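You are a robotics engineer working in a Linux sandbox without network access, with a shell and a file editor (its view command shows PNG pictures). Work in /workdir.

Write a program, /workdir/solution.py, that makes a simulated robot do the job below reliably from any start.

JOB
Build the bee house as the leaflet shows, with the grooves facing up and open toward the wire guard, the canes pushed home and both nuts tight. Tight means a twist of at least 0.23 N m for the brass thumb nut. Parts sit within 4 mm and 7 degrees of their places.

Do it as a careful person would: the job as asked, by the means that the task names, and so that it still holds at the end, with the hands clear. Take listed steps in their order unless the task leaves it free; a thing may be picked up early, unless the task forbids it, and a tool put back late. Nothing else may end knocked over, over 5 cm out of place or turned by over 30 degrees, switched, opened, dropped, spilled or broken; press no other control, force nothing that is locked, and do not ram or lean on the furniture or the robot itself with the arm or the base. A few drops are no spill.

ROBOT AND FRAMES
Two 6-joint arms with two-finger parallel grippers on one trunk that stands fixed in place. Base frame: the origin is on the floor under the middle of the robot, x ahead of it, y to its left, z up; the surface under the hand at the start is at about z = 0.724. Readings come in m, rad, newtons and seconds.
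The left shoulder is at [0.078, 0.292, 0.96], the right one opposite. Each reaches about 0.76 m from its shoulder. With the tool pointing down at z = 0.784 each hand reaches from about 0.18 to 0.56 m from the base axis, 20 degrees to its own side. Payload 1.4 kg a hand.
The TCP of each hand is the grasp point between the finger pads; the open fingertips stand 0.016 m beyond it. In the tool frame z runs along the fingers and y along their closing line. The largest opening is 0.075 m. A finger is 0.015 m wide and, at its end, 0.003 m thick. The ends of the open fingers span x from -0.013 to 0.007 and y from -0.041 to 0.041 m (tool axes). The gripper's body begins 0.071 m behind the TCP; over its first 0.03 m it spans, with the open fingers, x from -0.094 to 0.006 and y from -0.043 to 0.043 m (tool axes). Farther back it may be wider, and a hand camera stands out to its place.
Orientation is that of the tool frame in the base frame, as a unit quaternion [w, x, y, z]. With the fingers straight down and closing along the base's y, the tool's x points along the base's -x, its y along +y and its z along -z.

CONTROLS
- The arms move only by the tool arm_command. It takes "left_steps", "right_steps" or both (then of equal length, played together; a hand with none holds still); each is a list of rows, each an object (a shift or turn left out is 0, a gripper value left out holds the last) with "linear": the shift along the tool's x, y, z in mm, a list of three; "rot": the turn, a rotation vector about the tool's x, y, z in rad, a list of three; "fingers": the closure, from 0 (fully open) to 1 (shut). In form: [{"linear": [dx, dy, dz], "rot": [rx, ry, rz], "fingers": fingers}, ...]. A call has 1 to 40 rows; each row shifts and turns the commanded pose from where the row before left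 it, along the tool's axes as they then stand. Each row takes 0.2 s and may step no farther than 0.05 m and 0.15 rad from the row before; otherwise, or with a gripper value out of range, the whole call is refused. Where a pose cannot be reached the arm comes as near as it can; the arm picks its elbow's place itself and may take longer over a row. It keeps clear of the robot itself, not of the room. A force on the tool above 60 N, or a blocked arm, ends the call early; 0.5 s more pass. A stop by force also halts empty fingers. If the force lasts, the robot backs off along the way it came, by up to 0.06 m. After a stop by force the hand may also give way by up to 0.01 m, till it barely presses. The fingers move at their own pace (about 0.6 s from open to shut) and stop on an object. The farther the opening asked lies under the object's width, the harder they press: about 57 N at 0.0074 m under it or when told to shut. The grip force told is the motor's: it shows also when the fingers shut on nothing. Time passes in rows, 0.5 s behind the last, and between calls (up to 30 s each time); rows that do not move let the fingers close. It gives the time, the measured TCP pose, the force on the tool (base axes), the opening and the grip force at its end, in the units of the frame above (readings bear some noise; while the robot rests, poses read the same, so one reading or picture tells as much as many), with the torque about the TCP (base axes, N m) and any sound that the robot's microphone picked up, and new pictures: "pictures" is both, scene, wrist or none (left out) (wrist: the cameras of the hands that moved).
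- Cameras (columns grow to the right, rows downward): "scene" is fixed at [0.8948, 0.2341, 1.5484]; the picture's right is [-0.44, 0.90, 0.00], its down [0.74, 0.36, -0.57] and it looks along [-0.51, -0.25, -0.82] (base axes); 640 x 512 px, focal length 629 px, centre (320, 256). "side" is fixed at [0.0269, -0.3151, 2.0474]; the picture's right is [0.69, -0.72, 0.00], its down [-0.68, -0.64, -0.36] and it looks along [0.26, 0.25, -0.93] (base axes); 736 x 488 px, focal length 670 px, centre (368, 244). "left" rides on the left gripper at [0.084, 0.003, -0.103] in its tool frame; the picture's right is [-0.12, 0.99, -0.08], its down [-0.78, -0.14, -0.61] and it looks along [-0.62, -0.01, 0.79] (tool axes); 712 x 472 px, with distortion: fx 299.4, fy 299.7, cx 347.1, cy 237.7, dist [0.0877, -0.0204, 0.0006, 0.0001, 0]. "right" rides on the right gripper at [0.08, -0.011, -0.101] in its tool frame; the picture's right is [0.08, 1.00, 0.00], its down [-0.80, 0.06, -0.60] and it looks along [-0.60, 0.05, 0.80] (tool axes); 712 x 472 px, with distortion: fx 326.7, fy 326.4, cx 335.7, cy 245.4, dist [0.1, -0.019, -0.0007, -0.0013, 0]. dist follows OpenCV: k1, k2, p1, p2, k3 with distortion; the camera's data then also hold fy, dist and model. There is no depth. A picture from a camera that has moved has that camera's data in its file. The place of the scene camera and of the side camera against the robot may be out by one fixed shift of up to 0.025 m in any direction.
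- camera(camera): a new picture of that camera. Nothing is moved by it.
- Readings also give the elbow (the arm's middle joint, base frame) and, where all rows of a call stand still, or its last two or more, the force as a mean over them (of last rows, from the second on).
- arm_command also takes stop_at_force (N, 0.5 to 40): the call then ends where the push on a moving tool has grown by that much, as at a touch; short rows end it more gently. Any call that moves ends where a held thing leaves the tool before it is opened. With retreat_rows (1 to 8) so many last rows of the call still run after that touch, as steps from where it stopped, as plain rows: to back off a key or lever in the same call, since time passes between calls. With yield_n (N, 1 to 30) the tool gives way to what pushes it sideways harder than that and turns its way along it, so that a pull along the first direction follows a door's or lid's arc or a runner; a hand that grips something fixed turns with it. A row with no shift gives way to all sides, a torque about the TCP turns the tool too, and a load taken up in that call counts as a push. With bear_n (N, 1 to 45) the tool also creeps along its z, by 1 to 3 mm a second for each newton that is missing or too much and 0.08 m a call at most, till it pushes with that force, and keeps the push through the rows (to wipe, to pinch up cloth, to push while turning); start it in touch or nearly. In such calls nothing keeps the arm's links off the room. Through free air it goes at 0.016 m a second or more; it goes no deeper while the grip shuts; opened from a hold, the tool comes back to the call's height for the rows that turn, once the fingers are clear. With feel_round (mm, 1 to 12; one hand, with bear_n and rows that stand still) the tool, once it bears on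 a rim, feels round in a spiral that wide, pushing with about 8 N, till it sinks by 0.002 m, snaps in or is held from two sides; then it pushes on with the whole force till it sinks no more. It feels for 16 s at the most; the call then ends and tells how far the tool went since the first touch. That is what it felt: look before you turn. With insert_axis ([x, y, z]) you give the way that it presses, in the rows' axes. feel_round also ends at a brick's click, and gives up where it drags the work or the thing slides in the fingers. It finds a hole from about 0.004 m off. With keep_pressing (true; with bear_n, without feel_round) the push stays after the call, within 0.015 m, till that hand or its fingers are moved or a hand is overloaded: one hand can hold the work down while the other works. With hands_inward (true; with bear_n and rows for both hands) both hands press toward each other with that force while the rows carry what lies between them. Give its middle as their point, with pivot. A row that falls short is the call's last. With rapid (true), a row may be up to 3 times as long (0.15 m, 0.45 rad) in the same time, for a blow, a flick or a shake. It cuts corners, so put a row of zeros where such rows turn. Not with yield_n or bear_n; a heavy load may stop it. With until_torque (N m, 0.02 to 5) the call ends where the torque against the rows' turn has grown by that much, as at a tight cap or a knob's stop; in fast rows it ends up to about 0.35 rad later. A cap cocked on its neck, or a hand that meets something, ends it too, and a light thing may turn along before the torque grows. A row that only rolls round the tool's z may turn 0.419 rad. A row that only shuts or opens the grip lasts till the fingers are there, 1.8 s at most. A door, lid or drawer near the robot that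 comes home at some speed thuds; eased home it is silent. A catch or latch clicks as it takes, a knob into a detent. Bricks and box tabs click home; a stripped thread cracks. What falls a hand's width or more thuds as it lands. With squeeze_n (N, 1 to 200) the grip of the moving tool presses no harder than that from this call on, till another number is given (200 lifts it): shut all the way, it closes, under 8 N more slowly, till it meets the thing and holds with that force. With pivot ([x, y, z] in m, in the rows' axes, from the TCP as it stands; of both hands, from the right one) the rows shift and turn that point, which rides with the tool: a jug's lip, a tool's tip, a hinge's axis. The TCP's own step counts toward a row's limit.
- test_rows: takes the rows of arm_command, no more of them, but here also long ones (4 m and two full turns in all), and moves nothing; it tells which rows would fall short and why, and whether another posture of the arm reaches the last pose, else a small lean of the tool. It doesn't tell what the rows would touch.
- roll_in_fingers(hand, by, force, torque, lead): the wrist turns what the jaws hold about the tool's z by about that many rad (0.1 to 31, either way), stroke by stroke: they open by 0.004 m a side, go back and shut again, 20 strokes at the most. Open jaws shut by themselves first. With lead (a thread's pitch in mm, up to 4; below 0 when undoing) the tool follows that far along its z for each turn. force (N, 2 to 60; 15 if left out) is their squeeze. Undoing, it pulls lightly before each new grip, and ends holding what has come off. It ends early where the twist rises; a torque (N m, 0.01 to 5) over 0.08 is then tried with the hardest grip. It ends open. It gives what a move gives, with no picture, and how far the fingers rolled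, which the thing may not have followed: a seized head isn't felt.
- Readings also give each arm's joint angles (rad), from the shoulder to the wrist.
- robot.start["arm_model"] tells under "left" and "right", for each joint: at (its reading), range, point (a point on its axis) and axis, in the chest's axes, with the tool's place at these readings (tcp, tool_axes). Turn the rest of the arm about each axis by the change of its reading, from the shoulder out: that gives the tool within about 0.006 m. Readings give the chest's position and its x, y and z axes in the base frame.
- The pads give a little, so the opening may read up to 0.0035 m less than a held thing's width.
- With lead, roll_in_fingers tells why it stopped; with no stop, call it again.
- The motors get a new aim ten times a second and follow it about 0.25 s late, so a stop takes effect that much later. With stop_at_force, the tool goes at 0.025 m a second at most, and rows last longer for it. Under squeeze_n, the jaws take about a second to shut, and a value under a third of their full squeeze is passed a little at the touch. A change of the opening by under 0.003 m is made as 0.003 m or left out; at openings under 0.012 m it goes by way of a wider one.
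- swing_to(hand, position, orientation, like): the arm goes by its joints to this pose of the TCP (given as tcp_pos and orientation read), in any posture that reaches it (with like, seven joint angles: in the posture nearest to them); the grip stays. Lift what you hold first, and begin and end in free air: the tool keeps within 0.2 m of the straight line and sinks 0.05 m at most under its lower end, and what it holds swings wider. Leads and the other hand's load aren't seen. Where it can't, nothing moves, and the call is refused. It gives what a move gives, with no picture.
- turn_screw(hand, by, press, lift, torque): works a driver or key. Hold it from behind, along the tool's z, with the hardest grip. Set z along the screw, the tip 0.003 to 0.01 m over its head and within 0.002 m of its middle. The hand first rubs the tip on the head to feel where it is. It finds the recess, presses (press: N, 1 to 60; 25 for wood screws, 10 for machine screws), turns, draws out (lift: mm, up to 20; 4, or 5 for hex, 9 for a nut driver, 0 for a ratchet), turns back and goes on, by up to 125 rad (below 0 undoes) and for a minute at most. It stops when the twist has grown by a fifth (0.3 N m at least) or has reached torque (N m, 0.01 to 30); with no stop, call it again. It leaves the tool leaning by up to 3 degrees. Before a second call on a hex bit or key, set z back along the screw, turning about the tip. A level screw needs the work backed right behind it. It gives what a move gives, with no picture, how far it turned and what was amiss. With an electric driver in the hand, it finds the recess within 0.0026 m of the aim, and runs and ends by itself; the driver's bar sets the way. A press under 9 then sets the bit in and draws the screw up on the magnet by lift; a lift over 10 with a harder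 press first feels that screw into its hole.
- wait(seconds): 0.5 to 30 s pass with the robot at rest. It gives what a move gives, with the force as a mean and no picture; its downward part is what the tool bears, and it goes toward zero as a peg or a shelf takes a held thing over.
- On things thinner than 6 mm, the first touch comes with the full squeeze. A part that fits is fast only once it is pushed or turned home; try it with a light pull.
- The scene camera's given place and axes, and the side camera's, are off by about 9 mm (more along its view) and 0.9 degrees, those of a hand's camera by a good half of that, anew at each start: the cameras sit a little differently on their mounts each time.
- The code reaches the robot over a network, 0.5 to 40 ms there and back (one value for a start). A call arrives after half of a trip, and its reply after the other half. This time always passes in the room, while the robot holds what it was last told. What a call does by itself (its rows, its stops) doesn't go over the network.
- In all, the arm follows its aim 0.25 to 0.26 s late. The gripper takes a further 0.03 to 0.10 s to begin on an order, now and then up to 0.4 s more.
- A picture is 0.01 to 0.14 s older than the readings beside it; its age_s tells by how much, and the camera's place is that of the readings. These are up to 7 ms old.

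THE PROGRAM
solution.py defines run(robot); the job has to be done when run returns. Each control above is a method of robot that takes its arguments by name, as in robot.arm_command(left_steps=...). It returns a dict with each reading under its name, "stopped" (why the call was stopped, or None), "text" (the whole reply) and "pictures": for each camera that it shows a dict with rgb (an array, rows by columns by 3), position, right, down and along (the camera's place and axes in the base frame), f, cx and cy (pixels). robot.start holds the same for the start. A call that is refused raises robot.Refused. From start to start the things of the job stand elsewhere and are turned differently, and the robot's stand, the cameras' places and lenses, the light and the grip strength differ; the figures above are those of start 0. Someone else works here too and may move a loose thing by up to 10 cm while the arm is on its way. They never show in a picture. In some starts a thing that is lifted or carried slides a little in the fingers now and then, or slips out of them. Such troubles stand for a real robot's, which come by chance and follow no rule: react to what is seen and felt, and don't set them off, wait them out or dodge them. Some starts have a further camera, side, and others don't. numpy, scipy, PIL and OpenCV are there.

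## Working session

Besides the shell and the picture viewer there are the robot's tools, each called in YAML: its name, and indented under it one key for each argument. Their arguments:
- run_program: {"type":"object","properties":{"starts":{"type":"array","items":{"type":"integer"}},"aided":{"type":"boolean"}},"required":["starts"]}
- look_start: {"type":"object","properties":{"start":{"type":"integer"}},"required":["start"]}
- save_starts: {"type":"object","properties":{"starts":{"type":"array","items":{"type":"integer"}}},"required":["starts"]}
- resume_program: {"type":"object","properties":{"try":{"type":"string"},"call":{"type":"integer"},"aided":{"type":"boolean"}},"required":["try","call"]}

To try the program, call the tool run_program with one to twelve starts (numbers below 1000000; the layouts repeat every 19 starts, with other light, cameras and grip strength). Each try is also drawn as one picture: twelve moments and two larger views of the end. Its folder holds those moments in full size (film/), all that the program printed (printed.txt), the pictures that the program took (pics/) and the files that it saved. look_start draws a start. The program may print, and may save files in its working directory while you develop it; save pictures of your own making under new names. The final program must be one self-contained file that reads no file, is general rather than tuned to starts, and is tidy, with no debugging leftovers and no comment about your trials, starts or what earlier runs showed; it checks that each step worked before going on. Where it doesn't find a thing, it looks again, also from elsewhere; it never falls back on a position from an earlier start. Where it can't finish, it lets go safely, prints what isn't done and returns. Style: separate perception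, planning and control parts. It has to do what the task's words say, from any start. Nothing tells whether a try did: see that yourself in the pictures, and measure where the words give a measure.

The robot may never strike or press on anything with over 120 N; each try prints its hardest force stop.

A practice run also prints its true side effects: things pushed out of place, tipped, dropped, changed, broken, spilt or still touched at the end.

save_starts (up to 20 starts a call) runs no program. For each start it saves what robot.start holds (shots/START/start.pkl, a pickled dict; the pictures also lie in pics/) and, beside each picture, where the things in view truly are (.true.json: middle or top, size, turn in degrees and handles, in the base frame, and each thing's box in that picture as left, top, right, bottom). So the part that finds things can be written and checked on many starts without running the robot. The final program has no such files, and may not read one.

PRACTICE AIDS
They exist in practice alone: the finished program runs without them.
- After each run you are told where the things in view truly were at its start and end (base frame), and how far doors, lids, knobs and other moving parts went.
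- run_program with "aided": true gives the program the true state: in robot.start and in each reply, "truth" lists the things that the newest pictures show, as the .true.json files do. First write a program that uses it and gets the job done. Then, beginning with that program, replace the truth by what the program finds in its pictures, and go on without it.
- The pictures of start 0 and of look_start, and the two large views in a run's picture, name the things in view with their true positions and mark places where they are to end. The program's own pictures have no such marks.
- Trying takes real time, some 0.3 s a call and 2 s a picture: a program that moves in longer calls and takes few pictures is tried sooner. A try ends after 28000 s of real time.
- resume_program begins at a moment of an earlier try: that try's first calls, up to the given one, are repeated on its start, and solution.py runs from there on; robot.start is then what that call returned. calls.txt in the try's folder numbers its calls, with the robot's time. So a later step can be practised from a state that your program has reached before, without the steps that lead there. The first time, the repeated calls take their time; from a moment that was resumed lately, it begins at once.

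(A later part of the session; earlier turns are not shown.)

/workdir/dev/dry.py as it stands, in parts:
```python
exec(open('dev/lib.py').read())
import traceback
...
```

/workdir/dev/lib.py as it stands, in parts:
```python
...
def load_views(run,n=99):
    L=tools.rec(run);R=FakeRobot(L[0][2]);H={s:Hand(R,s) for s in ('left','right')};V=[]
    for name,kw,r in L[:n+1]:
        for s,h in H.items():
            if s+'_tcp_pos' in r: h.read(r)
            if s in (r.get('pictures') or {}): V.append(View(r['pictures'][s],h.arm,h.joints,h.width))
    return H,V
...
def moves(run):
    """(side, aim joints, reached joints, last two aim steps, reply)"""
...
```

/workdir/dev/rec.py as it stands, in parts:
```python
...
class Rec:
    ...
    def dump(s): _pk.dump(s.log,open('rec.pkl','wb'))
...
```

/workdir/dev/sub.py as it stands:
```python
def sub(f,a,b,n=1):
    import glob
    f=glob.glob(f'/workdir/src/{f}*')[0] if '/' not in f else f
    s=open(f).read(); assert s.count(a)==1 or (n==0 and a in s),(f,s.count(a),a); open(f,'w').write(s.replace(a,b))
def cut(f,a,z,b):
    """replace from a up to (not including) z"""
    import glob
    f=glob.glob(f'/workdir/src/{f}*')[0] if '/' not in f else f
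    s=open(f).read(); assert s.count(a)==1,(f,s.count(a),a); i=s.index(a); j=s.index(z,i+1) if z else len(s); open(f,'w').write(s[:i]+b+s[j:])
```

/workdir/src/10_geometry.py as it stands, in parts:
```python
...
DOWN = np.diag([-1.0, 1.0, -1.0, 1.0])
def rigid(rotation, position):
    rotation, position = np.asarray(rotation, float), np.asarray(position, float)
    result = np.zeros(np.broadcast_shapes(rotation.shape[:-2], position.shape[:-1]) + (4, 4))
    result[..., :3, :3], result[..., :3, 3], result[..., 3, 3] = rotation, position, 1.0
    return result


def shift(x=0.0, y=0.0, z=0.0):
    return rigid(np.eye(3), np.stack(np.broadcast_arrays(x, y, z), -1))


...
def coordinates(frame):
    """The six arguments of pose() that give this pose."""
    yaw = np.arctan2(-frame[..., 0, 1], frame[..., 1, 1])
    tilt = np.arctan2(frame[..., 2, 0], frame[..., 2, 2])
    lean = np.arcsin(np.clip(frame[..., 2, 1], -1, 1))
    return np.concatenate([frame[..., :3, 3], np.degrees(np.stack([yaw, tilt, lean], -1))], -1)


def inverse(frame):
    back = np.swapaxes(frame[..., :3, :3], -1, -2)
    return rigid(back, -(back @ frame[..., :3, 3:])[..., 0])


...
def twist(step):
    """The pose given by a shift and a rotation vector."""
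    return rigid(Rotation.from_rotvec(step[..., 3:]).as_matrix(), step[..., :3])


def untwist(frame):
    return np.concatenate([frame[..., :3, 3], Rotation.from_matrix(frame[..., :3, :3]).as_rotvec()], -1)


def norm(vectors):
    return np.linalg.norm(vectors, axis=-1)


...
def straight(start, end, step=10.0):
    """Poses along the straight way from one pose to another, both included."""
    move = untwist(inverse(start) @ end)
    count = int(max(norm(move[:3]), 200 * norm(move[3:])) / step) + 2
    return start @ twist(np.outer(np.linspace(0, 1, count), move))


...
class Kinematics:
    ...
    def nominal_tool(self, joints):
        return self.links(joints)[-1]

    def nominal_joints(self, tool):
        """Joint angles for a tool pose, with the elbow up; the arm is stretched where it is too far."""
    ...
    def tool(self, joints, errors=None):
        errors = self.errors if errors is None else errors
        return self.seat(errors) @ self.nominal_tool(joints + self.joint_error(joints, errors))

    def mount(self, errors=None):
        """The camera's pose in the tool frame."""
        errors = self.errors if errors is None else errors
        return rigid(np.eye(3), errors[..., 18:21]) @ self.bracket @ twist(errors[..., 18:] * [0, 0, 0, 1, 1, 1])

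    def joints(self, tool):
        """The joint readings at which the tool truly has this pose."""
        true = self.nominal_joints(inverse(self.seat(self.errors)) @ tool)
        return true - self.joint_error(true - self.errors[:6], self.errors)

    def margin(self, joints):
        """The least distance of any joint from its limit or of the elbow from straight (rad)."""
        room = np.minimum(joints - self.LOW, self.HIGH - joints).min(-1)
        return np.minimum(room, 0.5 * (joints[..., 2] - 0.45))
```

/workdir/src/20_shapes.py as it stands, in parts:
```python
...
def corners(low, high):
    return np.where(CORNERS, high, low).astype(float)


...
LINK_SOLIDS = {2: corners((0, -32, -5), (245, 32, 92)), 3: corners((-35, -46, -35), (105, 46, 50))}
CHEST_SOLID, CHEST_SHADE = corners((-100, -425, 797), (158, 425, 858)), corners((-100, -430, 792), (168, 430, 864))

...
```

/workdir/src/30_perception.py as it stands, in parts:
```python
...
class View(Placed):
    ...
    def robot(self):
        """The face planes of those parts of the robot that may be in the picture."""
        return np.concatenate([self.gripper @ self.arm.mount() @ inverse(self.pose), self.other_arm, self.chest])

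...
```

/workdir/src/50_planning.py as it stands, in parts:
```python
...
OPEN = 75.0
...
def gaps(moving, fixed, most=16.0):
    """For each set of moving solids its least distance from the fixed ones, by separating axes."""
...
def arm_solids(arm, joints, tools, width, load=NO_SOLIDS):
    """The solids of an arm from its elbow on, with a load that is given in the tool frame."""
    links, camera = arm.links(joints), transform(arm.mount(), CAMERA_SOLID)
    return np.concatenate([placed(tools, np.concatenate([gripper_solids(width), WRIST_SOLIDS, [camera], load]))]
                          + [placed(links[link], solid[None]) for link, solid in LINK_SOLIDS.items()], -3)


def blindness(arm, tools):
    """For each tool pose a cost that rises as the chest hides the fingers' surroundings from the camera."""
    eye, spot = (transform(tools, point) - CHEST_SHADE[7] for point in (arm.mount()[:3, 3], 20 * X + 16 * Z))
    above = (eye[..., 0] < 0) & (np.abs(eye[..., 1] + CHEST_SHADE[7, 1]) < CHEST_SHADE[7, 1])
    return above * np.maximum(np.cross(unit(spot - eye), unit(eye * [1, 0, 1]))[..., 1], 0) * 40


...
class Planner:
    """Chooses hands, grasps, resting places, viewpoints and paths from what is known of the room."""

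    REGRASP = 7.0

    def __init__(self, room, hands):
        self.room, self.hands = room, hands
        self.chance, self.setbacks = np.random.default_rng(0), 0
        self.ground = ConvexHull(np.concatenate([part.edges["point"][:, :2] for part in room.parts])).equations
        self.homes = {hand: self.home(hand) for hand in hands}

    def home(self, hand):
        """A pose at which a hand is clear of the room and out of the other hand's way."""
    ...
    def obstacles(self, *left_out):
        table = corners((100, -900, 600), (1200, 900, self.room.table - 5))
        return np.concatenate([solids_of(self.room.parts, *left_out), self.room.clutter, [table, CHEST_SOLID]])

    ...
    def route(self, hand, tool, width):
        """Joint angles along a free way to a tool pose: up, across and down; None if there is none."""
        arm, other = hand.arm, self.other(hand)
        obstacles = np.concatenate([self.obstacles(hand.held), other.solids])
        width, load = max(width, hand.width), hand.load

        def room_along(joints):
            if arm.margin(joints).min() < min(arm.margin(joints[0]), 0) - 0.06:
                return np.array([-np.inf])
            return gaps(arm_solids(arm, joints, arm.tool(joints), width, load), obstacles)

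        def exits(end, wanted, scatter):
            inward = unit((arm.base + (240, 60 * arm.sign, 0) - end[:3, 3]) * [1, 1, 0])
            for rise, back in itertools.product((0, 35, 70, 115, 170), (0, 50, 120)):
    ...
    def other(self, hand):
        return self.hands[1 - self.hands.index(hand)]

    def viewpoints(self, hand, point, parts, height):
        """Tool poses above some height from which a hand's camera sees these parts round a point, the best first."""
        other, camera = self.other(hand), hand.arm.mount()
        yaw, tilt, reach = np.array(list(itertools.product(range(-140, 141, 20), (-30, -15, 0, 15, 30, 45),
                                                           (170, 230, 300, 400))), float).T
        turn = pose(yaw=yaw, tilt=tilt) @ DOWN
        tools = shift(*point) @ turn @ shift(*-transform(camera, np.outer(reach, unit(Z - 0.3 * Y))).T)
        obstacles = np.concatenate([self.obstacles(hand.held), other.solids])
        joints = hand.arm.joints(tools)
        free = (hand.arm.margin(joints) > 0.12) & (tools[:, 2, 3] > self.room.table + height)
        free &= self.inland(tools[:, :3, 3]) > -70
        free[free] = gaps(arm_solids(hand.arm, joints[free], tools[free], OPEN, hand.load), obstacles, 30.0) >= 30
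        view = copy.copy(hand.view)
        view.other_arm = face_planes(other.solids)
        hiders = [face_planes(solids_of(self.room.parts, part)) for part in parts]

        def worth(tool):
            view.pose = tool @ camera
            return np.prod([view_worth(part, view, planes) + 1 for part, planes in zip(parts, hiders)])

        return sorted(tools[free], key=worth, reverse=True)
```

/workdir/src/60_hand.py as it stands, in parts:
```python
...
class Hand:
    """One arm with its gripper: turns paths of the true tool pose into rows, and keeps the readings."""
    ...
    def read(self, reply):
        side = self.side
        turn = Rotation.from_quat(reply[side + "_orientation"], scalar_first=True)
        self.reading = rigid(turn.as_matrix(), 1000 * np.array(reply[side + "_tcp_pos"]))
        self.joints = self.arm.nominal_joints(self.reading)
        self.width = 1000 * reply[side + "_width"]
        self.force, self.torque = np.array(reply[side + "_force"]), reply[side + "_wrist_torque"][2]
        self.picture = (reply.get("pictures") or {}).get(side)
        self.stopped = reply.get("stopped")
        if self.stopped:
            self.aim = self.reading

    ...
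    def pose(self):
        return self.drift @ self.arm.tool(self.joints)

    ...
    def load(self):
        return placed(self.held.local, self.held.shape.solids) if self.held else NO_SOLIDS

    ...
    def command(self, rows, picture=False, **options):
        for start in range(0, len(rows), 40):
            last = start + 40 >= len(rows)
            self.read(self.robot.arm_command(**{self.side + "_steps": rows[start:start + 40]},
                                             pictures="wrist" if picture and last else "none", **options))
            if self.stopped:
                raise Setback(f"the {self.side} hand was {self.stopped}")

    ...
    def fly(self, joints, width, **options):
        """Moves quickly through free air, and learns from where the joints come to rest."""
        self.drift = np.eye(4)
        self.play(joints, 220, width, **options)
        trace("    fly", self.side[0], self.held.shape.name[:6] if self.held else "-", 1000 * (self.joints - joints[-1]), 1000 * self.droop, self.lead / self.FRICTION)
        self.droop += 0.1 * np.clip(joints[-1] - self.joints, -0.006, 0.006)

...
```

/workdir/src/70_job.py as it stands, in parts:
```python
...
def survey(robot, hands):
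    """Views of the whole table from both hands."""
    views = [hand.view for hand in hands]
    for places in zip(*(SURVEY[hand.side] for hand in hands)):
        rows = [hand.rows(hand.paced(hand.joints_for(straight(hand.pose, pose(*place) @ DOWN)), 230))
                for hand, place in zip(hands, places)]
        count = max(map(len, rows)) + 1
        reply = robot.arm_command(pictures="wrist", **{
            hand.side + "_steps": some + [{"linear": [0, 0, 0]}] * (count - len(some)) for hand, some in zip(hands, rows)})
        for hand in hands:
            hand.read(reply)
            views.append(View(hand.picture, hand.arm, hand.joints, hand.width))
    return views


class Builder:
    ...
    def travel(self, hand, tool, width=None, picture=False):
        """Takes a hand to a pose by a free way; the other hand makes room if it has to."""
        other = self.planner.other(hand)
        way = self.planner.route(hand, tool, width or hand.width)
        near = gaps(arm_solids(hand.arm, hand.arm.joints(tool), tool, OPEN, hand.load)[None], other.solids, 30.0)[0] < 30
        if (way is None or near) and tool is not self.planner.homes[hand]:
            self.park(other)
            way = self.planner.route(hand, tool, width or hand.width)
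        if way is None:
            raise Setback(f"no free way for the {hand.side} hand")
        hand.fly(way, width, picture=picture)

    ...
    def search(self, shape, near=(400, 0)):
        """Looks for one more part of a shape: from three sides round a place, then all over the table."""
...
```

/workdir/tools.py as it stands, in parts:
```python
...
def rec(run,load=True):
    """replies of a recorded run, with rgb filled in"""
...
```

```bash
cd /workdir && ./tr 044_start11 | grep -v -E "fly" | awk '($1>=121 && $1<=134) || ($1>=147 && $1<=168)' | cut -c1-120; ./ov 044_start11 0.33 o0129_r o0130_r o0149_r o0151_r o0158_r k0159_right 2>&1 | tail -1;  ls runs/044_start11 | grep -E "^o01[2-6]" | tr '\n' ' '
```

```text
121     look r [-0.05 1.9 -0.54] *daay:0.88/344 wird:0.56/99 wack:0.61/119 shll:0.11/72 shll:0.76/30
121    slid [409.9 -419.1 721.3 -177.2 -0.05 -0.01]
121 PLAN dark tray right 13.86 [409.9 -419.1 -177.2] [42.9 180.0 50.0]
122     look r [0.04 -0.48 0.16] *daay:0.64/228 wack:0.54/93 lend:0.13/47 wird:0.19/56 loll:0.58/58
123    at grip [1.5 0.11 -0.08]
124    width 44.50
126     look r [-0.19 3.1 -1.4] *daay:0.75/25 flor:0.80/190 daay:0.73/34 paay:0.79/43 cack:0.72/30
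129     look r [0.53 2.4 -0.85] *daay:0.66/237 flor:0.77/184 cack:0.84/90 cack:0.75/60 daay:0.57/41
129 PLAN dark tray right 2.98 [230.5 -191.5 -95.9] [18.0 -0.00 0.00]
131     look r [0.71 1.7 -0.93] *daay:0.00/0 flor:0.79/287 daay:0.76/223 paay:0.74/84 wack:0.78/53
132     look r [0.84 1.5 -0.99] *daay:0.00/0 flor:0.79/285 daay:0.77/223 paay:0.73/84 wack:0.79/53
133     look r [0.19 1.1 -0.79] flor:0.91/212 daay:0.87/110 paay:0.88/105 cack:0.86/75 roof:0.77/63
133 detect dark tray 0 []
134     look r [-0.51 -0.02 -0.66] flor:0.84/94 cack:0.93/120 cack:0.92/139 wack:0.57/38 roof:0.90/49
134 detect dark tray 1 [0.81]
134 SETBACK the dark tray has been moved
134 PLAN dark tray left 3.75 [230.4 -191.7 -96.1] [-5.8 -0.00 40.0]
147     look l [0.41 -1.8 -1.1] *flor:0.86/112 *daay:0.84/198 paay:0.87/122 shll:0.85/76 loll:0.86/59
147    placed 0.84 [0.28 -0.34 0.12 0.30 -0.62 0.39]
147 PLAN cane block right 4.50 [247.2 -36.5 -25.6] [36.0 -0.00 0.00]
149     look r [-1.1 -0.16 1.3] *cack:0.92/147 cack:0.91/93 flor:0.89/60 paay:0.69/20 daay:0.66/13
151     look r [1.6 -0.50 -0.12] *cack:0.90/149 cack:0.89/87 flor:0.74/27
151 SETBACK the bores of the cane block are not to be seen
151 PLAN cane block right 4.87 [247.4 -36.8 -25.8] [36.0 -0.00 0.00]
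152     look r [-1.5 0.23 -0.27] *cack:0.86/85
154     look r [-1.1 0.08 -1.2] *cack:0.94/120 cack:0.91/123 flor:0.85/47
154 SETBACK the bores of the cane block are not to be seen
154 PLAN cane block right 4.73 [247.3 -37.0 -25.6] [36.0 -0.00 0.00]
155     look r [-2.2 1.0 -0.62] *cack:0.91/114
157     look r [-1.7 -0.94 1.8] *cack:0.89/91 nuut:0.82/32
157 SETBACK the bores of the cane block are not to be seen
157 PLAN cane block right 5.76 [247.4 -36.4 -25.1] [36.0 -0.00 0.00]
158     look r [0.66 1.6 -0.87] *cack:0.90/136 flor:0.95/134 cack:0.88/56 daay:0.76/19
160    at grip [-4.8 -34.9 -87.3]
161    width 0.00
163 SETBACK the grasp of the cane block failed
163 PLAN cane block right 6.91 [247.6 -36.7 -25.7] [36.0 -0.00 0.00]
164     look r [0.72 0.26 -1.6] *cack:0.95/119 flor:0.91/252 paay:0.84/168 cack:0.84/56 roof:0.84/54
165    at grip [-4.7 -33.7 -87.5]
166    width 0.00
168 SETBACK the grasp of the cane block failed
168 PLAN cane block right 6.63 [247.6 -36.8 -25.6] [36.0 -0.00 0.00]
TypeError: 'NoneType' object is not subscriptable
o0121_r.jpg o0122_r.jpg o0126_r.jpg o0129_r.jpg o0131_r.jpg o0132_r.jpg o0133_r.jpg o0134_r.jpg o0136_l.jpg o0140_l.jpg o0147_l.jpg o0149_r.jpg o0151_r.jpg o0152_r.jpg o0154_r.jpg o0155_r.jpg o0157_r.jpg o0158_r.jpg o0164_r.jpg o0169_r.jpg 
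```

```bash
cd /workdir && cat > tmp/r3.py <<'E'
exec(open('dev/lib.py').read())
import re,collections
L=tools.rec('044_start11',False)
for n in (158,160): print(n,L[n][2]['text'][:420].replace('\n',' | '))
seen=collections.Counter()
for d in sorted(glob.glob('runs/04[34]*')):
    L=tools.rec(os.path.basename(d),False)
    for n,(name,kw,r) in enumerate(L):
        t=re.sub(r'[-\d.]+','#',r['text'].split('\n')[0])[:150] if 'text' in r else ''
        if t not in seen: print(d[5:],n,t)
        seen[t]+=1
print(list(seen.values()))
E
./py tmp/r3.py
```

```text
158 clock: 460.0 | left_tcp_pos: [0.1806, 0.3391, 0.9882] | left_orientation: [0.021, -0.032, 0.999, 0.005] | left_force: [0.3, -0.4, 1.2] | left_wrist_torque: [0.0, 0.04, 0.01] | left_width: 0.0518 | left_grasp_force: 0.0 | left_joint angles: [-0.248, -0.435, 0.0, 2.124, 1.408, 1.573, -0.183] | left_elbow: [-0.028, 0.2781, 1.2] | right_tcp_pos: [0.2748, -0.1616, 0.9746] | right_orientation: [-0.426, 0.81, 0.396, 0.078] | right_force: [1.1, -
160 clock: 469.4 | left_tcp_pos: [0.1806, 0.3391, 0.9882] | left_orientation: [0.021, -0.032, 0.999, 0.005] | left_force: [0.6, -0.2, 1.3] | left_wrist_torque: [-0.01, 0.0, 0.03] | left_width: 0.0518 | left_grasp_force: 0.1 | left_joint angles: [-0.248, -0.435, 0.0, 2.124, 1.408, 1.573, -0.183] | left_elbow: [-0.028, 0.2781, 1.2] | right_tcp_pos: [0.2715, -0.0821, 0.8346] | right_orientation: [-0.213, 0.514, 0.83, 0.051] | right_force: [0.2, 
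043_start0 0 clock: #
043_start2 11 taken
[1740, 51]
```

```bash
cd /workdir && cat > tmp/r3.py <<'E'
exec(open('dev/lib.py').read())
import re,collections
seen=collections.Counter()
for d in sorted(glob.glob('runs/04[34]*')):
    L=tools.rec(os.path.basename(d),False)
    for n,(name,kw,r) in enumerate(L):
        for l in r.get('text','').split('\n'):
            if re.match(r'(clock|left_|right_|chest|taken)',l): continue
            t=re.sub(r'[-\d.]+|left|right','#',l)[:60]
            if t not in seen: print(d[5:],n,l[:420],r.get('stopped') is not None)
            seen[t]+=1
print(list(seen.values()),L[5][2].keys())
for run in ('044_start11','044_start2','044_start4','044_start5'):
  print(run,[(i,s[0],d.round().tolist()) for s,i,qa,q,st,d,r in sorted(moves(run),key=lambda m:m[1]) if norm(d)>22][:14])
E
./py tmp/r3.py
```

```text
043_start0 1 left joints allow a turn about the tool's z of: [2.618, -1.571] False
044_start11 130 right hand out of reach, approached as far as the arm can: row 22 (row 22: the arm would meet the robot's body; short by 0.004 m and 0.122 rad) False
044_start11 136 the right forearm leant on something, up to 5 N False
044_start5 68 stops so far: 1, the hardest at 66 N True
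044_start5 68 stopped in row 16 (left hand): the force on the tool passed its limit at 66 N (the readings are from after the stop); the commanded pose is now the measured one True
[1796, 35, 10, 37, 3] dict_keys(['stopped', 'text', 'clock', 'left_tcp_pos', 'left_orientation', 'left_force', 'left_wrist_torque', 'left_width', 'left_grasp_force', 'left_joint angles', 'left_elbow', 'right_tcp_pos', 'right_orientation', 'right_force', 'right_wrist_torque', 'right_width', 'right_grasp_force', 'right_joint angles', 'right_elbow', "left joints allow a turn about the tool's z of", "right joints allow a turn about the tool's z of", 'chest position', 'chest axes', 'pictures'])
044_start11 [(119, 'r', [21.0, -3.0, 8.0]), (130, 'r', [-63.0, -22.0, 66.0]), (131, 'r', [-29.0, -76.0, 43.0]), (133, 'r', [-6.0, -58.0, -35.0]), (134, 'r', [13.0, -61.0, -32.0]), (135, 'r', [83.0, 62.0, -146.0]), (149, 'r', [-18.0, -228.0, 53.0]), (150, 'r', [-18.0, -216.0, -24.0]), (151, 'r', [-34.0, -205.0, -1.0]), (152, 'r', [-23.0, -133.0, 134.0]), (153, 'r', [32.0, -57.0, 96.0]), (154, 'r', [-54.0, -160.0, 69.0]), (155, 'r', [-10.0, -139.0, 134.0]), (156, 'r', [43.0, -28.0, 48.0])]
044_start2 []
044_start4 [(218, 'l', [-37.0, 7.0, 5.0]), (219, 'l', [-32.0, 6.0, 5.0]), (220, 'l', [-28.0, 6.0, -2.0]), (221, 'l', [-28.0, 6.0, -2.0]), (223, 'r', [-22.0, -8.0, 8.0]), (229, 'l', [-28.0, 6.0, 7.0]), (230, 'l', [-26.0, 6.0, 7.0]), (231, 'l', [-26.0, 6.0, 7.0]), (232, 'l', [-25.0, 6.0, 7.0]), (233, 'l', [-27.0, 6.0, 5.0]), (234, 'l', [-25.0, 6.0, 7.0]), (235, 'l', [-23.0, 6.0, 8.0]), (236, 'l', [-23.0, 6.0, 7.0]), (237, 'l', [-24.0, 6.0, 6.0])]
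044_start5 [(45, 'r', [251.0, 245.0, -15.0]), (46, 'l', [-106.0, -6.0, -102.0]), (47, 'l', [-42.0, -47.0, -83.0]), (48, 'l', [-100.0, -22.0, -103.0]), (49, 'l', [-99.0, -23.0, -98.0]), (50, 'l', [-26.0, -30.0, -50.0]), (51, 'l', [-88.0, -35.0, -95.0]), (52, 'l', [-87.0, -35.0, -86.0]), (53, 'l', [-14.0, -20.0, -10.0]), (54, 'l', [-61.0, -3.0, -39.0]), (55, 'l', [-63.0, -4.0, -40.0]), (56, 'l', [-62.0, -8.0, -44.0]), (57, 'l', [-3.0, -20.0, -148.0]), (58, 'r', [349.0, -42.0, 27.0])]
```

```bash
cd /workdir && cat > tmp/r3.py <<'E'
exec(open('dev/lib.py').read())
import re
def T(r,s): return rigid(Rotation.from_quat(r[s+'_orientation'],scalar_first=True).as_matrix(),1000*np.array(r[s+'_tcp_pos']))
for run,lo,hi in (('044_start11',129,150),('044_start4',214,232),('044_start5',43,48),('044_start2',0,0)):
    L=tools.rec(run,False);print(run,'leant:',[n for n,l in enumerate(L) if 'leant' in l[2].get('text','')],'short',[n for n,l in enumerate(L) if 'out of reach' in l[2].get('text','')][:8])
    prev=None;last=-9
    for n in range(lo,hi+1):
        name,kw,r=L[n]
        if name!='arm_command': continue
        s='left' if 'left_steps' in kw else 'right';msg=[l for l in r['text'].split('\n') if 'reach' in l or 'leant' in l]
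        if msg: last=n
        if prev and n-last<2:
            a=T(prev,s)
            for row in kw[s+'_steps']: a=a@twist(np.r_[row.get('linear',[0,0,0]),row.get('rot',[0,0,0])].astype(float))
            print(' ',n,s[0],len(kw[s+'_steps']),coordinates(T(r,s)@DOWN).round(),'rel miss',(T(r,s)-a)[:3,3].round(),[m.replace('hand out of reach, approached as far as the arm can','')[:150] for m in msg])
        prev=r
E
./py tmp/r3.py
```

```text
044_start11 leant: [136, 140, 148, 149, 150, 151, 152, 157, 158] short [130, 133, 135, 149, 150, 152, 153, 155]
  130 r 40 [ 208. -240.  852.   22.   12.   30.] rel miss [-61. -23.  68.] ["right : row 22 (row 22: the arm would meet the robot's body; short by 0.004 m and 0.122 rad)"]
  131 r 6 [ 203. -276.  830.   22.   11.   30.] rel miss [-2.  1.  0.] []
  133 r 38 [ 259. -293.  861.  110.   32.   15.] rel miss [ 42.   4. -86.] ['right : row 11 (row 11: joint 6 at its end (1 is at the shoulder); short by 0.004 m and 0.087 rad)']
  134 r 24 [ 276. -229.  865.    5.  -36.   15.] rel miss [-0.  0.  0.] []
  135 r 14 [ 263. -278.  842.  -11.  -53.   18.] rel miss [  70.  109. -135.] ['right : row 4 (row 4: joint 4 at its end (1 is at the shoulder); short by 0.017 m and 0.122 rad)']
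  136 l 27 [ 230. -199.  792.  -94.   43.   -2.] rel miss [1. 0. 3.] ['the right forearm leant on something, up to 5 N']
  137 l 7 [ 228. -196.  746.  -94.   43.   -2.] rel miss [-1.  1. -1.] []
  140 l 28 [ 431. -158.  882.    1.   41.   -5.] rel miss [-2. -3.  5.] ['the right forearm leant on something, up to 5 N']
  141 l 3 [ 429. -156.  872.    1.   41.   -5.] rel miss [2. 0. 4.] []
  148 l 26 [181. 339. 988.   4.   2.   0.] rel miss [2. 2. 3.] ['the right forearm leant on something, up to 5 N']
  149 r 27 [ 264. -273.  842.  -11.  -53.   19.] rel miss [  34. -343.  122.] ['right : row 1 (row 1: joint 4 at its end (1 is at the shoulder); short by 0.015 m and 0.105 rad)', 'the right forearm leant on something, up to 11 N']
  150 r 40 [ 264. -274.  841.  -11.  -53.   18.] rel miss [-58.  33. -40.] ['right : row 1 (row 1: joint 4 at its end (1 is at the shoulder); short by 0.032 m and 0.14 rad)', 'the right forearm leant on something, up to 20 N']
044_start4 leant: [] short [218]
  218 l 9 [ 325. -106.  828.  -10.   14.    2.] rel miss [-35.   7.   2.] ['left : row 5 (row 5: the arm would meet the other arm; short by 0.008 m and 0.0 rad)']
  219 l 1 [ 329. -107.  827.   -9.   15.    2.] rel miss [ 4. -1. -1.] []
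044_start5 leant: [54] short [45, 46, 47, 48, 50, 51, 53, 57]
  45 r 21 [416. -87. 974. -65. -16.   3.] rel miss [250. 245. -15.] ['right : row 8 (row 8: the arm would meet the other arm; short by 0.032 m and 0.105 rad)']
  46 l 32 [294. -47. 776.  23.  10.  -1.] rel miss [-104.   -7.  -97.] ['left : row 2 (row 2: the arm would meet the other arm; short by 0.007 m and 0.0 rad)']
  47 l 40 [309. -88. 741.  61.   9.  -1.] rel miss [ 4.  8. 17.] ['left : row 5 (row 5: joint 6 at its end (1 is at the shoulder); short by 0.005 m and 0.052 rad)']
  48 l 29 [303. -58. 762.  35.  10.  -1.] rel miss [ -0. -22. -18.] ['left : row 15 (row 15: the arm would meet the other arm; short by 0.004 m and 0.035 rad)']
044_start2 leant: [] short []
```

```bash
cd /workdir && cat > dev/e9.py <<'E'
def main(robot):
    H=[Hand(robot,s) for s in ('left','right')];rng=np.random.default_rng(0);out=[]
    def go(h,t): h.fly(h.arm.joints(straight(h.pose,t)),None)
    def probe(h,a,b,kind):
        T=np.concatenate([[h.aim],straight(a,b,8)[:39]]);st=untwist(inverse(T[:-1])@T[1:])
        r=robot._r.test_rows(**{h.side+'_steps':[{'linear':s[:3].tolist(),'rot':s[3:].tolist()} for s in st]})
        out.append((kind,h.side,T,r['text'],[g.joints for g in H],[g.width for g in H]))
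    L,R=H;go(L,pose(200,340,1040)@DOWN);go(R,pose(380,-200,900)@DOWN)
    n=0
    while n<170:
        a=pose(340,rng.uniform(-520,100),rng.uniform(735,960),rng.uniform(-120,150),rng.uniform(-35,50),rng.normal()*8)@DOWN;b=shift(-240)@a
        if R.arm.margin(R.arm.nominal_joints(straight(a,shift(-170)@a))).min()>0.02: probe(R,a,b,'body');n+=1
    for lp in ((330,20,850,0,20),(400,0,900,-70,10),(300,60,960,30,-10)):
        go(R,pose(350,-330,950)@DOWN);go(L,pose(330,100,980)@DOWN);go(L,pose(*lp)@DOWN);n=0
        while n<45:
            a=pose(rng.uniform(260,500),-300,rng.uniform(800,1020),rng.uniform(-90,110),rng.uniform(-30,45))@DOWN;b=shift(0,310)@a
            if R.arm.margin(R.arm.nominal_joints(straight(a,shift(0,250)@a))).min()>0.02: probe(R,a,b,'arm');n+=1
    _pk.dump(out,open('probe.pkl','wb'));print(out[0][3][:600])
E
./mk e9
```

```text
2218 solution.py
```

run_program:
  starts: [13]

```text
start 13: the program ran to its end; ended at 31 s after 316 calls; force stops 0; side effects: none; picture: runs/045_start13/film.png
truly, at the start (base frame, m): bee house floor middle [0.456, -0.051, 0.783], turned -95.0 degrees; pale nest tray middle [0.291, 0.367, 0.728], turned -160.0 degrees; pale nest tray middle [0.316, -0.26, 0.728], turned -103.0 degrees; pale nest tray middle [0.29, -0.364, 0.728], turned -24.0 degrees; dark nest tray middle [0.325, -0.048, 0.728], turned 178.0 degrees; dark nest tray middle [0.244, -0.055, 0.728], turned -170.0 degrees; dark nest tray middle [0.278, -0.152, 0.728], turned -94.0 degrees; cane block middle [0.279, 0.065, 0.732], turned -101.0 degrees; cane block middle [0.304, 0.186, 0.732], turned 174.0 degrees; bamboo cane middle [0.48, 0.381, 0.731], turned -89.0 degrees; bamboo cane middle [0.48, 0.35, 0.731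], turned -89.0 degrees; bamboo cane middle [0.48, 0.317, 0.731], turned -89.0 degrees; bamboo cane middle [0.481, 0.285, 0.731], turned -89.0 degrees; short wall middle [0.482, -0.169, 0.771], turned 1.0 degrees; long wall middle [0.482, -0.197, 0.771], turned 1.0 degrees; short wall middle [0.483, -0.225, 0.771], turned 1.0 degrees
truly, at the end (base frame, m): bee house floor middle [0.456, -0.051, 0.783], turned -95.0 degrees; pale nest tray middle [0.291, 0.367, 0.728], turned -160.0 degrees; pale nest tray middle [0.316, -0.26, 0.728], turned -103.0 degrees; pale nest tray middle [0.29, -0.364, 0.728], turned -24.0 degrees; dark nest tray middle [0.325, -0.048, 0.728], turned 178.0 degrees; dark nest tray middle [0.244, -0.055, 0.728], turned -170.0 degrees; dark nest tray middle [0.278, -0.152, 0.728], turned -94.0 degrees; cane block middle [0.279, 0.065, 0.732], turned -101.0 degrees; cane block middle [0.304, 0.186, 0.732], turned 174.0 degrees; bamboo cane middle [0.48, 0.381, 0.731], turned -89.0 degrees; bamboo cane middle [0.48, 0.35, 0.731], turned -89.0 degrees; bamboo cane middle [0.48, 0.317, 0.731], turned -89.0 degrees; bamboo cane middle [0.481, 0.285, 0.731], turned -89.0 degrees; short wall middle [0.482, -0.169, 0.771], turned 1.0 degrees; long wall middle [0.482, -0.197, 0.771], turned 1.0 degrees; short wall middle [0.483, -0.225, 0.771], turned 1.0 degrees
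right hand would fall short: row 19, 20, 21, 22, 23, 24, 25, 26, 27, 28, 29, 30, 31 (row 19: the arm would meet the robot's body; short by 0.009 m and 0.0 rad; no clear posture reaches the last pose from here)
real 68 in calls 16 calls 12
```

```bash
cd /workdir && cat > tmp/r4.py <<'E'
exec(open('dev/lib.py').read())
import re,collections
D=pickle.load(open('runs/045_start13/probe.pkl','rb'));H,V=load_views('045_start13',0);L,R=H.values()
for h in H.values(): h.arm.errors*=0
body=[];arm=[];c=collections.Counter()
for kind,side,T,text,Q,W in D:
    m=re.search(r'\(row (\d+): ([^;]*); short by ([\d.]+)',text)
    if not m: c['none']+=1;continue
    n=int(m[1]);c[m[2][-14:]+str(n>1)]+=1
    if n==1: continue
    t=T[n-1];q=R.arm.nominal_joints(t);S=arm_solids(R.arm,q,t,75)
    if 'body' in m[2]: body.append((t,q,S))
    if 'other' in m[2]: arm.append((t,q,S,arm_solids(L.arm,Q[0],L.arm.nominal_tool(Q[0]),75)))
print(c)
if __name__=='__main__':
  o=collections.defaultdict(list)
  for t,q,S in body:
    g=gaps(S[:,None],CHEST_SOLID[None],200.);o[int(g.argmin())].append(round(g.min()))
    if g.min()>32: print(round(g.min()),g.argmin(),coordinates(t@DOWN).round(),'cam',(t@R.arm.mount())[:3,3].round())
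  for k in sorted(o): print(k,sorted(o[k]))
  o=collections.defaultdict(list)
  for t,q,S,S2 in arm:
    g=np.array([gaps(S[:,None],x[None],200.) for x in S2]);o[tuple(sorted(max(int(i),7) for i in np.unravel_index(g.argmin(),g.shape)))].append(round(g.min()))
  for k in sorted(o): print(k,sorted(o[k]))
E
./py tmp/r4.py
```

```text
Counter({"e robot's bodyTrue": 136, ' the other armTrue': 120, 'none': 40, ' the shoulder)True': 5, "e robot's bodyFalse": 3, 'm this postureTrue': 1})
67 0 [ 177. -227.  940.   87.   43.   -0.] cam [ 175. -361.  960.]
57 5 [ 236. -419.  887.  -34.   25.    8.] cam [ 128. -361.  944.]
47 0 [ 162. -231.  920.   64.   36.    1.] cam [ 109. -350.  955.]
62 0 [ 185. -300.  941.   83.  -12.   -5.] cam [ 171. -360. 1061.]
51 0 [ 132. -239.  927.   56.  -12.   -0.] cam [ 100. -292. 1046.]
109 5 [ 232. -250.  956.   -4.   36.    1.] cam [ 101. -246.  991.]
44 0 [ 164. -364.  920.   54.  -17.   -1.] cam [ 137. -406. 1045.]
75 5 [ 216. -369.  921.   -3.   37.    1.] cam [  85. -368.  954.]
46 0 [ 170. -293.  928.    6.   -6.  -13.] cam [  95. -281. 1040.]
0 [2, 2, 3, 3, 3, 3, 3, 3, 3, 4, 4, 4, 5, 5, 5, 6, 6, 6, 7, 7, 8, 8, 8, 9, 9, 10, 10, 10, 11, 12, 14, 14, 20, 24, 28, 30, 31, 44, 46, 47, 51, 62, 67]
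1 [0, 1, 2, 2, 2, 3, 4, 4, 4, 5, 5, 10, 18]
2 [2, 2, 2, 2, 2, 3, 3, 3, 4, 4, 4, 4, 4, 6, 6, 7, 8, 8, 8, 10]
3 [-1, 2, 3, 3, 4, 5, 5, 6, 6, 7, 7, 9, 9]
4 [3, 3, 5, 5, 6, 7, 7, 9, 13, 17, 18, 31]
5 [2, 4, 4, 6, 6, 6, 6, 6, 57, 75, 109]
6 [3, 5, 10]
7 [3, 7, 9]
9 [-7, -2, 2]
11 [-11, -10, -9, -6, -5, -4, -4, -3, -2, 1, 4, 5, 8, 26]
13 [-18]
(7, 7) [-26, -24, -24, -23, -21, -19, -17, -17, -17, -16, -9, -6, -5, -2, 1, 2, 2, 3, 7, 7, 9, 12, 17, 31]
(7, 8) [-29, -28, -15, -15, -12, -10, -3, -2, 3, 6, 9, 14, 19, 22]
(7, 9) [-39, -28, -22, -17, -5, 2]
(7, 10) [-22, 4]
(7, 11) [-11]
(7, 12) [14]
(7, 13) [-21, -19, -17, -16, -12, -11, -11, -9, -9, -9, -9, -7, -6, -5, -5, -4, -3, -2, -1, 2, 3, 3, 7, 8, 10, 12, 13, 13, 16, 18, 23, 25, 29, 41, 41]
(8, 8) [-33, -15]
(8, 9) [-35]
(8, 10) [-17, 5]
(8, 13) [-16, -15, 1, 4, 9, 14, 46]
(9, 10) [-31, -17]
(9, 11) [-37, -21, -2]
(9, 13) [-23, 10, 12]
(10, 11) [-23]
(10, 13) [3]
(11, 13) [-34, -25, -20]
(12, 13) [-31, -29, -22, -10]
(13, 13) [-16, -12, -6, 2, 7, 7, 13, 21]
```

```bash
cd /workdir && cat > tmp/r5.py <<'E'
__name__='x';exec(open('tmp/r4.py').read())
for r,top in ((55,1000),):
  P=np.array([CHEST_SOLID,corners((60-r,-300-r,858),(60+r,-300+r,top))])
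  for t,q,S in body:
    g=np.array([gaps(S[:,None],x[None],200.) for x in P]);i,j=np.unravel_index(g.argmin(),g.shape)
    if g.min()>11 or (i==1 and g[0].min()>11): print(round(g.min()),i,j,coordinates(t@DOWN).round(),q.round(1))
E
./py tmp/r5.py
```

```text
Counter({"e robot's bodyTrue": 136, ' the other armTrue': 120, 'none': 40, ' the shoulder)True': 5, "e robot's bodyFalse": 3, 'm this postureTrue': 1})
2 1 6 [ 123. -192.  912.   -8.   27.  -10.] [ 1.4 -0.4  2.4  1.3  2.1  1.5]
-5 1 3 [ 177. -227.  940.   87.   43.   -0.] [-0.1 -0.6  2.5  1.3  0.8 -1.6]
-18 1 11 [ 236. -419.  887.  -34.   25.    8.] [-0.7 -0.4  2.6  0.6  1.4 -0.1]
-6 1 3 [ 180. -376.  903.   54.   27.   -6.] [-0.8 -0.6  2.5  1.2  1.1 -1.8]
-28 1 9 [ 162. -231.  920.   64.   36.    1.] [ 0.2 -1.   2.6  1.1  1.1 -0.8]
-26 1 9 [ 247. -319.  896.   11.   50.    3.] [-0.5 -1.   2.9  0.5  1.1 -0.4]
11 1 3 [ 185. -352.  887.   33.   18.    1.] [-0.5 -0.6  2.6  1.   1.3 -1. ]
2 1 3 [ 185. -300.  941.   83.  -12.   -5.] [ 0.6 -0.5  2.4  1.3  1.8 -0.9]
20 1 0 [ 132. -239.  927.   56.  -12.   -0.] [ 0.8 -0.3  2.4  1.3  1.6 -0.1]
-19 1 11 [ 232. -250.  956.   -4.   36.    1.] [ 0.4 -0.8  2.5  0.9  1.8  0.4]
1 1 2 [ 204. -318.  900.  108.   -8.    4.] [ 0.3 -0.5  2.5  1.1  1.7 -1.5]
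-2 1 0 [ 148. -299.  901.   40.  -17.   19.] [ 0.1 -0.1  2.4  1.3  1.5 -0.6]
-6 1 3 [ 170. -400.  890.   85.  -29.   -0.] [ 0.2 -0.5  2.7  1.   2.1 -1.3]
3 1 2 [ 164. -364.  920.   54.  -17.   -1.] [ 0.1 -0.4  2.4  1.2  1.8 -0.8]
3 1 7 [ 216. -237.  870. -112.   -6.   -0.] [ 0.  -0.5  2.7  0.9  1.5  2. ]
3 1 3 [ 188. -338.  888.   71.   23.    1.] [-0.5 -0.5  2.5  1.2  1.2 -1.7]
-9 1 9 [ 216. -369.  921.   -3.   37.    1.] [-0.6 -0.8  2.6  0.8  1.2 -0.5]
28 1 11 [ 170. -293.  928.    6.   -6.  -13.] [ 0.3 -0.3  2.3  1.3  1.8  0.2]
-11 1 7 [ 180. -343.  908. -115.  -24.    1.] [-1.1 -0.3  2.5  1.2  1.2  0.9]
7 1 3 [ 193. -280.  905.   66.   23.    2.] [-0.  -0.6  2.5  1.1  1.2 -1.2]
-16 1 3 [ 224. -312.  874.  133.  -30.    6.] [ 0.7 -0.4  2.8  0.9  2.1 -1.6]
7 1 3 [ 212. -382.  893.  101.  -14.   -9.] [-0.  -0.7  2.7  0.9  1.8 -1.8]
-5 1 6 [ 156. -401.  892. -119.   32.   -1.] [-0.4 -0.5  2.6  1.1  2.1  1.6]
```

```bash
cd /workdir && cat > tmp/ed.py <<'E'
exec(open('dev/sub.py').read())
sub('20',"CHEST_SOLID, CHEST_SHADE = corners((-100, -425, 797), (158, 425, 858)), corners((-100, -430, 792), (168, 430, 864))",
"CHEST_SOLID = corners((-100, -430, 792), (166, 430, 864))\nSHOULDER_SOLIDS = np.array([corners((5, y - 55, 864), (120, y + 55, 1000)) for y in (300, -300)])")
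sub('30',"CHEST_SHADE","CHEST_SOLID");sub('50',"CHEST_SHADE","CHEST_SOLID",0)
sub('50',"self.room.clutter, [table, CHEST_SOLID]]","self.room.clutter, SHOULDER_SOLIDS, [CHEST_SOLID, table]]")
sub('50',"[:-2]","[:-1]",0)
sub('50',"    REGRASP = 7.0\n","    REGRASP, ARM_BERTH = 7.0, 45.0\n")
sub('50','''        arm, other = hand.arm, self.other(hand)
        obstacles = np.concatenate([self.obstacles(hand.held), other.solids])
''','''        arm, obstacles = hand.arm, self.obstacles(hand.held)
''')
sub('50','''            return gaps(arm_solids(arm, joints, arm.tool(joints), width, load), obstacles)
''','''            solids = arm_solids(arm, joints, arm.tool(joints), width, load)
            return np.minimum(gaps(solids, obstacles), self.berth(hand, solids))
''')
sub('50','''    def viewpoints(self''','''    def berth(self, hand, solids):
        """How much farther than the robot demands some solids of a hand are from the other arm."""
        return gaps(solids, self.other(hand).solids, self.ARM_BERTH + 45) - self.ARM_BERTH

    def viewpoints(self''')
sub('50','''        obstacles = np.concatenate([self.obstacles(hand.held), other.solids])
        joints = hand.arm.joints(tools)
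''','''        joints = hand.arm.joints(tools)
''')
sub('50','''        free[free] = gaps(arm_solids(hand.arm, joints[free], tools[free], OPEN, hand.load), obstacles, 30.0) >= 30
''','''        solids = arm_solids(hand.arm, joints[free], tools[free], OPEN, hand.load)
        free[free] = np.minimum(gaps(solids, self.obstacles(hand.held), 30.0), self.berth(hand, solids)) >= 30
''')
sub('70',"near = gaps(arm_solids(hand.arm, hand.arm.joints(tool), tool, OPEN, hand.load)[None], other.solids, 30.0)[0] < 30",
"near = self.planner.berth(hand, arm_solids(hand.arm, hand.arm.joints(tool), tool, OPEN, hand.load)[None])[0] < 30")
sub('60','''        self.stopped = reply.get("stopped")
''','''        self.stopped = reply.get("stopped") or "hand out of reach" in reply.get("text", "")
''')
sub('60','''f"the {self.side} hand was {self.stopped}")''','''f"the {self.side} hand was held up")''')
E
python3 tmp/ed.py; ./tr 044_start2 | grep -v -E "fly" | awk '($1>=135 && $1<=192)' | cut -c1-130
```

```text
135     look l [0.92 -2.1 -1.9] *flor:0.87/103 *cack:0.87/117 daay:0.89/275 roof:0.77/258 shll:0.87/52
135    placed 0.87 [-0.69 -0.41 0.22 -0.17 -0.16 0.59]
135 PLAN cane block right 1.37 [311.6 -27.5 -10.8] [13.5 -0.00 30.0]
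137     look r [-0.10 -0.91 -0.21] *cack:0.87/120 flor:0.77/245 roof:0.68/215 wack:0.72/88 daay:0.71/37
138     look r [0.79 -1.1 -0.73] *cack:0.85/136 flor:0.78/204 daay:0.75/134 roof:0.73/254 loll:0.38/92
138 SETBACK the bores of the cane block are not to be seen
138 PLAN cane block right 1.80 [312.2 -27.7 -11.1] [13.5 -0.00 30.0]
139     look r [-0.63 0.11 0.06] *cack:0.87/121 flor:0.76/246 roof:0.69/214 wack:0.76/87 daay:0.69/37
140    at grip [2.8 -0.79 -0.09]
141    width 44.00
143     look r [1.5 0.46 0.62] *cack:0.84/130 *flor:0.86/39 roof:0.74/179 cack:0.88/77 shll:0.80/55
143    hover [1.6 -0.05 2.1 -0.46 1.1 -0.14] grasp [11.0 -0.21 21.3 0.38 29.5 -0.04]
145    fed 0 3.54 [0.98 -0.75 0.00] [-0.30 0.20 -0.10]
147     look r [1.5 0.08 0.40] *cack:0.84/130 *flor:0.87/46 cack:0.88/82 roof:0.69/179 shll:0.83/60
147    before [-1.2 1.4 -0.97 0.31 -0.08 0.17]
149    fed 1 6.92 [0.66 0.24 0.00] [3.2 3.6 2.9]
152    fed 2 6.60 [0.82 1.3 0.00] [1.6 2.1 5.3]
155    fed 3 6.70 [0.22 2.2 0.00] [0.80 1.1 2.7]
158     look r [-0.43 2.2 0.18] l [1.8 0.72 0.41] *cack:0.75/207 *flor:0.83/391 cack:0.86/151 roof:0.73/451 shll:0.76/150
158    before [-1.3 3.1 -0.91 0.31 0.70 -0.22]
160    fed 4 5.04 [-0.73 0.91 0.00] [-0.20 -0.60 -0.60]
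163    fed 5 6.34 [0.41 -0.57 0.00] [-0.80 -0.30 0.60]
166    fed 6 1.53 [-0.25 0.66 0.00] [3.8 0.60 -0.10]
168    fed 0 12.18 [0.29 -0.90 0.00] [0.40 0.50 0.50]
171     look r [0.07 2.0 0.70] l [1.6 1.0 0.27] *cack:0.81/206 *flor:0.82/383 cack:0.87/179 shll:0.77/156 daay:0.71/207
171    before [0.27 -0.82 11.8 0.21 0.05 0.37]
173    fed 1 12.65 [-0.28 0.56 0.00] [4.7 3.3 0.40]
176    fed 2 12.28 [0.10 -1.4 0.00] [0.90 0.90 0.00]
179    fed 3 13.26 [-0.06 -1.2 0.00] [-1.6 0.10 -0.10]
182     look r [-0.27 2.5 0.74] l [1.3 1.4 0.48] *cack:0.81/208 *flor:0.83/387 cack:0.86/172 shll:0.79/155 daay:0.75/198
182    before [1.5 -0.80 14.3 0.51 0.98 0.88]
183 SETBACK the cane block does not go in
184     look r [0.62 1.2 0.19] *cack:0.86/130 *flor:0.88/41 roof:0.74/191 cack:0.90/77 daay:0.83/46
184    hover [-0.28 -4.5 9.0 0.06 0.21 -0.15] grasp [11.0 -0.19 21.3 0.30 29.5 -0.00]
186    fed 0 11.35 [-2.0 -4.9 0.00] [0.50 0.70 0.40]
188     look r [0.92 0.93 0.45] *cack:0.83/130 *flor:0.89/39 roof:0.74/180 cack:0.89/82 shll:0.82/56
188    before [-0.63 -6.1 12.3 0.11 0.02 -0.12]
190    fed 1 10.91 [-1.9 -4.7 0.00] [-0.40 0.20 0.10]
```

```bash
cd /workdir && cat > tmp/r3.py <<'E'
exec(open('dev/lib.py').read())
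import re
for s,i,qa,q,st,d,r in moves('044_start2'):
    if s=='right' and (i in (106,110,137,139,140,143,144,145,146,147,148,149) or 163<=i<=170 or i in (184,185,251,323,399,407)): print(i,(1000*(q-qa)).round().astype(int),d.round(1),r['right_force'],[l[:150] for l in r['text'].split('\n') if not re.match(r'(clock|left|right_|right joints|chest|taken)',l)])
E
./py tmp/r3.py; ./tr 044_start2 | grep "fly r" | awk '$1>100' | head -12 | cut -c1-130
```

```text
106 [ 3 -1  6 -1  2  3] [-2.2  0.2 -1. ] [0.1, 0.2, 0.2] []
137 [ 0 -8  5  3 -4 -7] [-1.1 -0.9  1.6] [0.6, 0.2, 0.3] []
139 [ 4 -6  0  4 -1  2] [-1.3  1.3  2. ] [0.0, -0.2, 0.1] []
140 [ 5 -6  0  6  6  2] [-1.   0.6  2. ] [0.1, -0.1, 1.0] []
143 [  1 -15  21  -4   1  -4] [-2.7 -1.9  1.1] [-2.6, -1.4, -1.1] []
144 [  5 -14  18  -4   6   2] [-3.   0.1  1.8] [-0.3, -0.5, 0.0] []
145 [  4 -18  17  -9  11   1] [-1.   0.1  4.7] [-0.3, 0.2, -0.1] []
146 [ 2  6 10  2  4  1] [-3.3 -1.3 -6.8] [4.7, 3.5, 0.2] []
147 [ 2 -9 18 -6  2 -1] [-2.6 -0.7 -0.9] [-1.0, -0.9, -0.6] []
148 [ 4 -8  8  3  2 -1] [-2.7  0.7  1.5] [1.1, 0.4, 1.2] []
149 [  1 -19   5   4   5  -5] [-0.3 -1.   8. ] [3.2, 3.6, 2.9] []
163 [  0 -22  13   1   1  -3] [-1.3 -1.5  7.4] [-0.8, -0.3, 0.6] []
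164 [ 0  4 20  0  0 -2] [-4.5 -3.2 -8.9] [-0.2, -0.4, -0.8] []
165 [ -3 -19  26  -9  -1  -4] [-1.8 -3.1  2. ] [-0.3, -0.8, 0.8] []
166 [ -2 -15  19 -10  -1  -6] [-0.6 -1.9  2.6] [3.8, 0.6, -0.1] []
167 [  1 -20  22 -12   1  -6] [-1.2 -0.8  4.3] [-0.3, 0.9, 1.2] []
168 [ -1 -30   4  17   0  -6] [-0.9 -1.2 13.3] [0.4, 0.5, 0.5] []
169 [ 1 -7  0 21 -2 -6] [-3.8 -1.9  1.5] [0.6, 1.5, -1.0] []
170 [ -4 -26   3  20 -11  -7] [-1.8 -2.3 11.1] [-1.0, -1.3, -0.3] []
184 [ -9 -24   6  25  -6 -15] [-2.4 -7.3  8.5] [-1.5, -1.1, 0.0] []
185 [ -9 -26   5  27  -4 -10] [-2.  -7.1 10.1] [0.9, -0.4, 0.0] []
251 [-11 -38  28  14  -8 -15] [-3.7 -8.6  9.7] [0.5, 0.3, -0.1] []
323 [ -6 -49  14  55   1 -11] [-6.  -8.3  9.5] [0.9, 1.0, -1.3] []
399 [ -9 -67  43  27 -10 -16] [-7.3 -9.8 11.9] [0.4, -0.9, 0.7] []
407 [ -9 -60  38  29  -5 -19] [-7.1 -8.9 11.5] [-2.0, -2.3, 0.2] []
102     fly r dark t [0.37 0.28 2.9 -1.8 -1.4 -7.3] [0.06 0.64 -1.3 1.5 -0.70 0.29] [1.0 1.0 -1.0 1.0 1.0 1.0]
106     fly r - [0.08 -7.1 6.0 0.10 -1.9 1.6] [0.03 0.62 -1.6 1.7 -0.56 0.89] [-1.0 -1.0 1.0 -1.0 -1.0 -1.0]
111     fly r dark t [3.9 -1.4 1.2 -1.2 4.6 2.0] [0.02 1.2 -2.2 1.7 -0.37 0.73] [1.0 1.0 -1.0 -1.0 1.0 1.0]
127     fly r - [0.15 -9.0 1.9 -0.90 0.85 -2.4] [-0.37 1.4 -2.3 1.8 -0.83 0.53] [-1.0 -1.0 1.0 1.0 -1.0 -1.0]
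137     fly r - [2.2 0.78 0.18 4.5 -1.4 -4.1] [-0.39 2.0 -2.5 1.9 -0.91 0.77] [1.0 1.0 -1.0 -1.0 1.0 1.0]
138     fly r - [6.1 -6.4 7.5 -4.6 1.2 0.93] [-0.60 1.9 -2.5 1.4 -0.77 1.2] [1.0 -1.0 -1.0 1.0 -1.0 1.0]
139     fly r - [6.0 3.3 -0.85 5.4 2.0 5.1] [-1.2 2.5 -3.1 1.9 -0.89 1.1] [0.94 1.0 1.0 -1.0 1.0 1.0]
143     fly r cane b [1.7 -9.9 13.0 -8.1 5.0 -1.5] [-1.8 2.2 -3.0 1.3 -1.1 0.58] [1.0 1.0 -1.0 1.0 1.0 1.0]
184     fly r cane b [-8.3 -18.6 -2.2 20.5 -2.3 -12.1] [-2.0 2.8 -3.6 1.9 -1.6 0.73] [1.0 1.0 -1.0 -1.0 1.0 1.0]
251     fly r cane b [-9.1 -32.3 19.5 9.3 -4.8 -11.4] [-1.4 3.4 -3.4 1.3 -1.3 1.3] [1.0 1.0 -1.0 -1.0 1.0 1.0]
319     fly r cane b [-8.3 -52.4 32.0 20.8 -11.3 -8.0] [-0.78 4.0 -4.0 0.73 -0.87 1.9] [1.0 1.0 1.0 -1.0 -1.0 -1.0]
323     fly r - [-8.8 -51.7 11.4 54.7 -2.7 -10.8] [-0.18 4.6 -4.6 0.13 -0.27 2.5] [-1.0 -1.0 1.0 -1.0 -1.0 -1.0]
```

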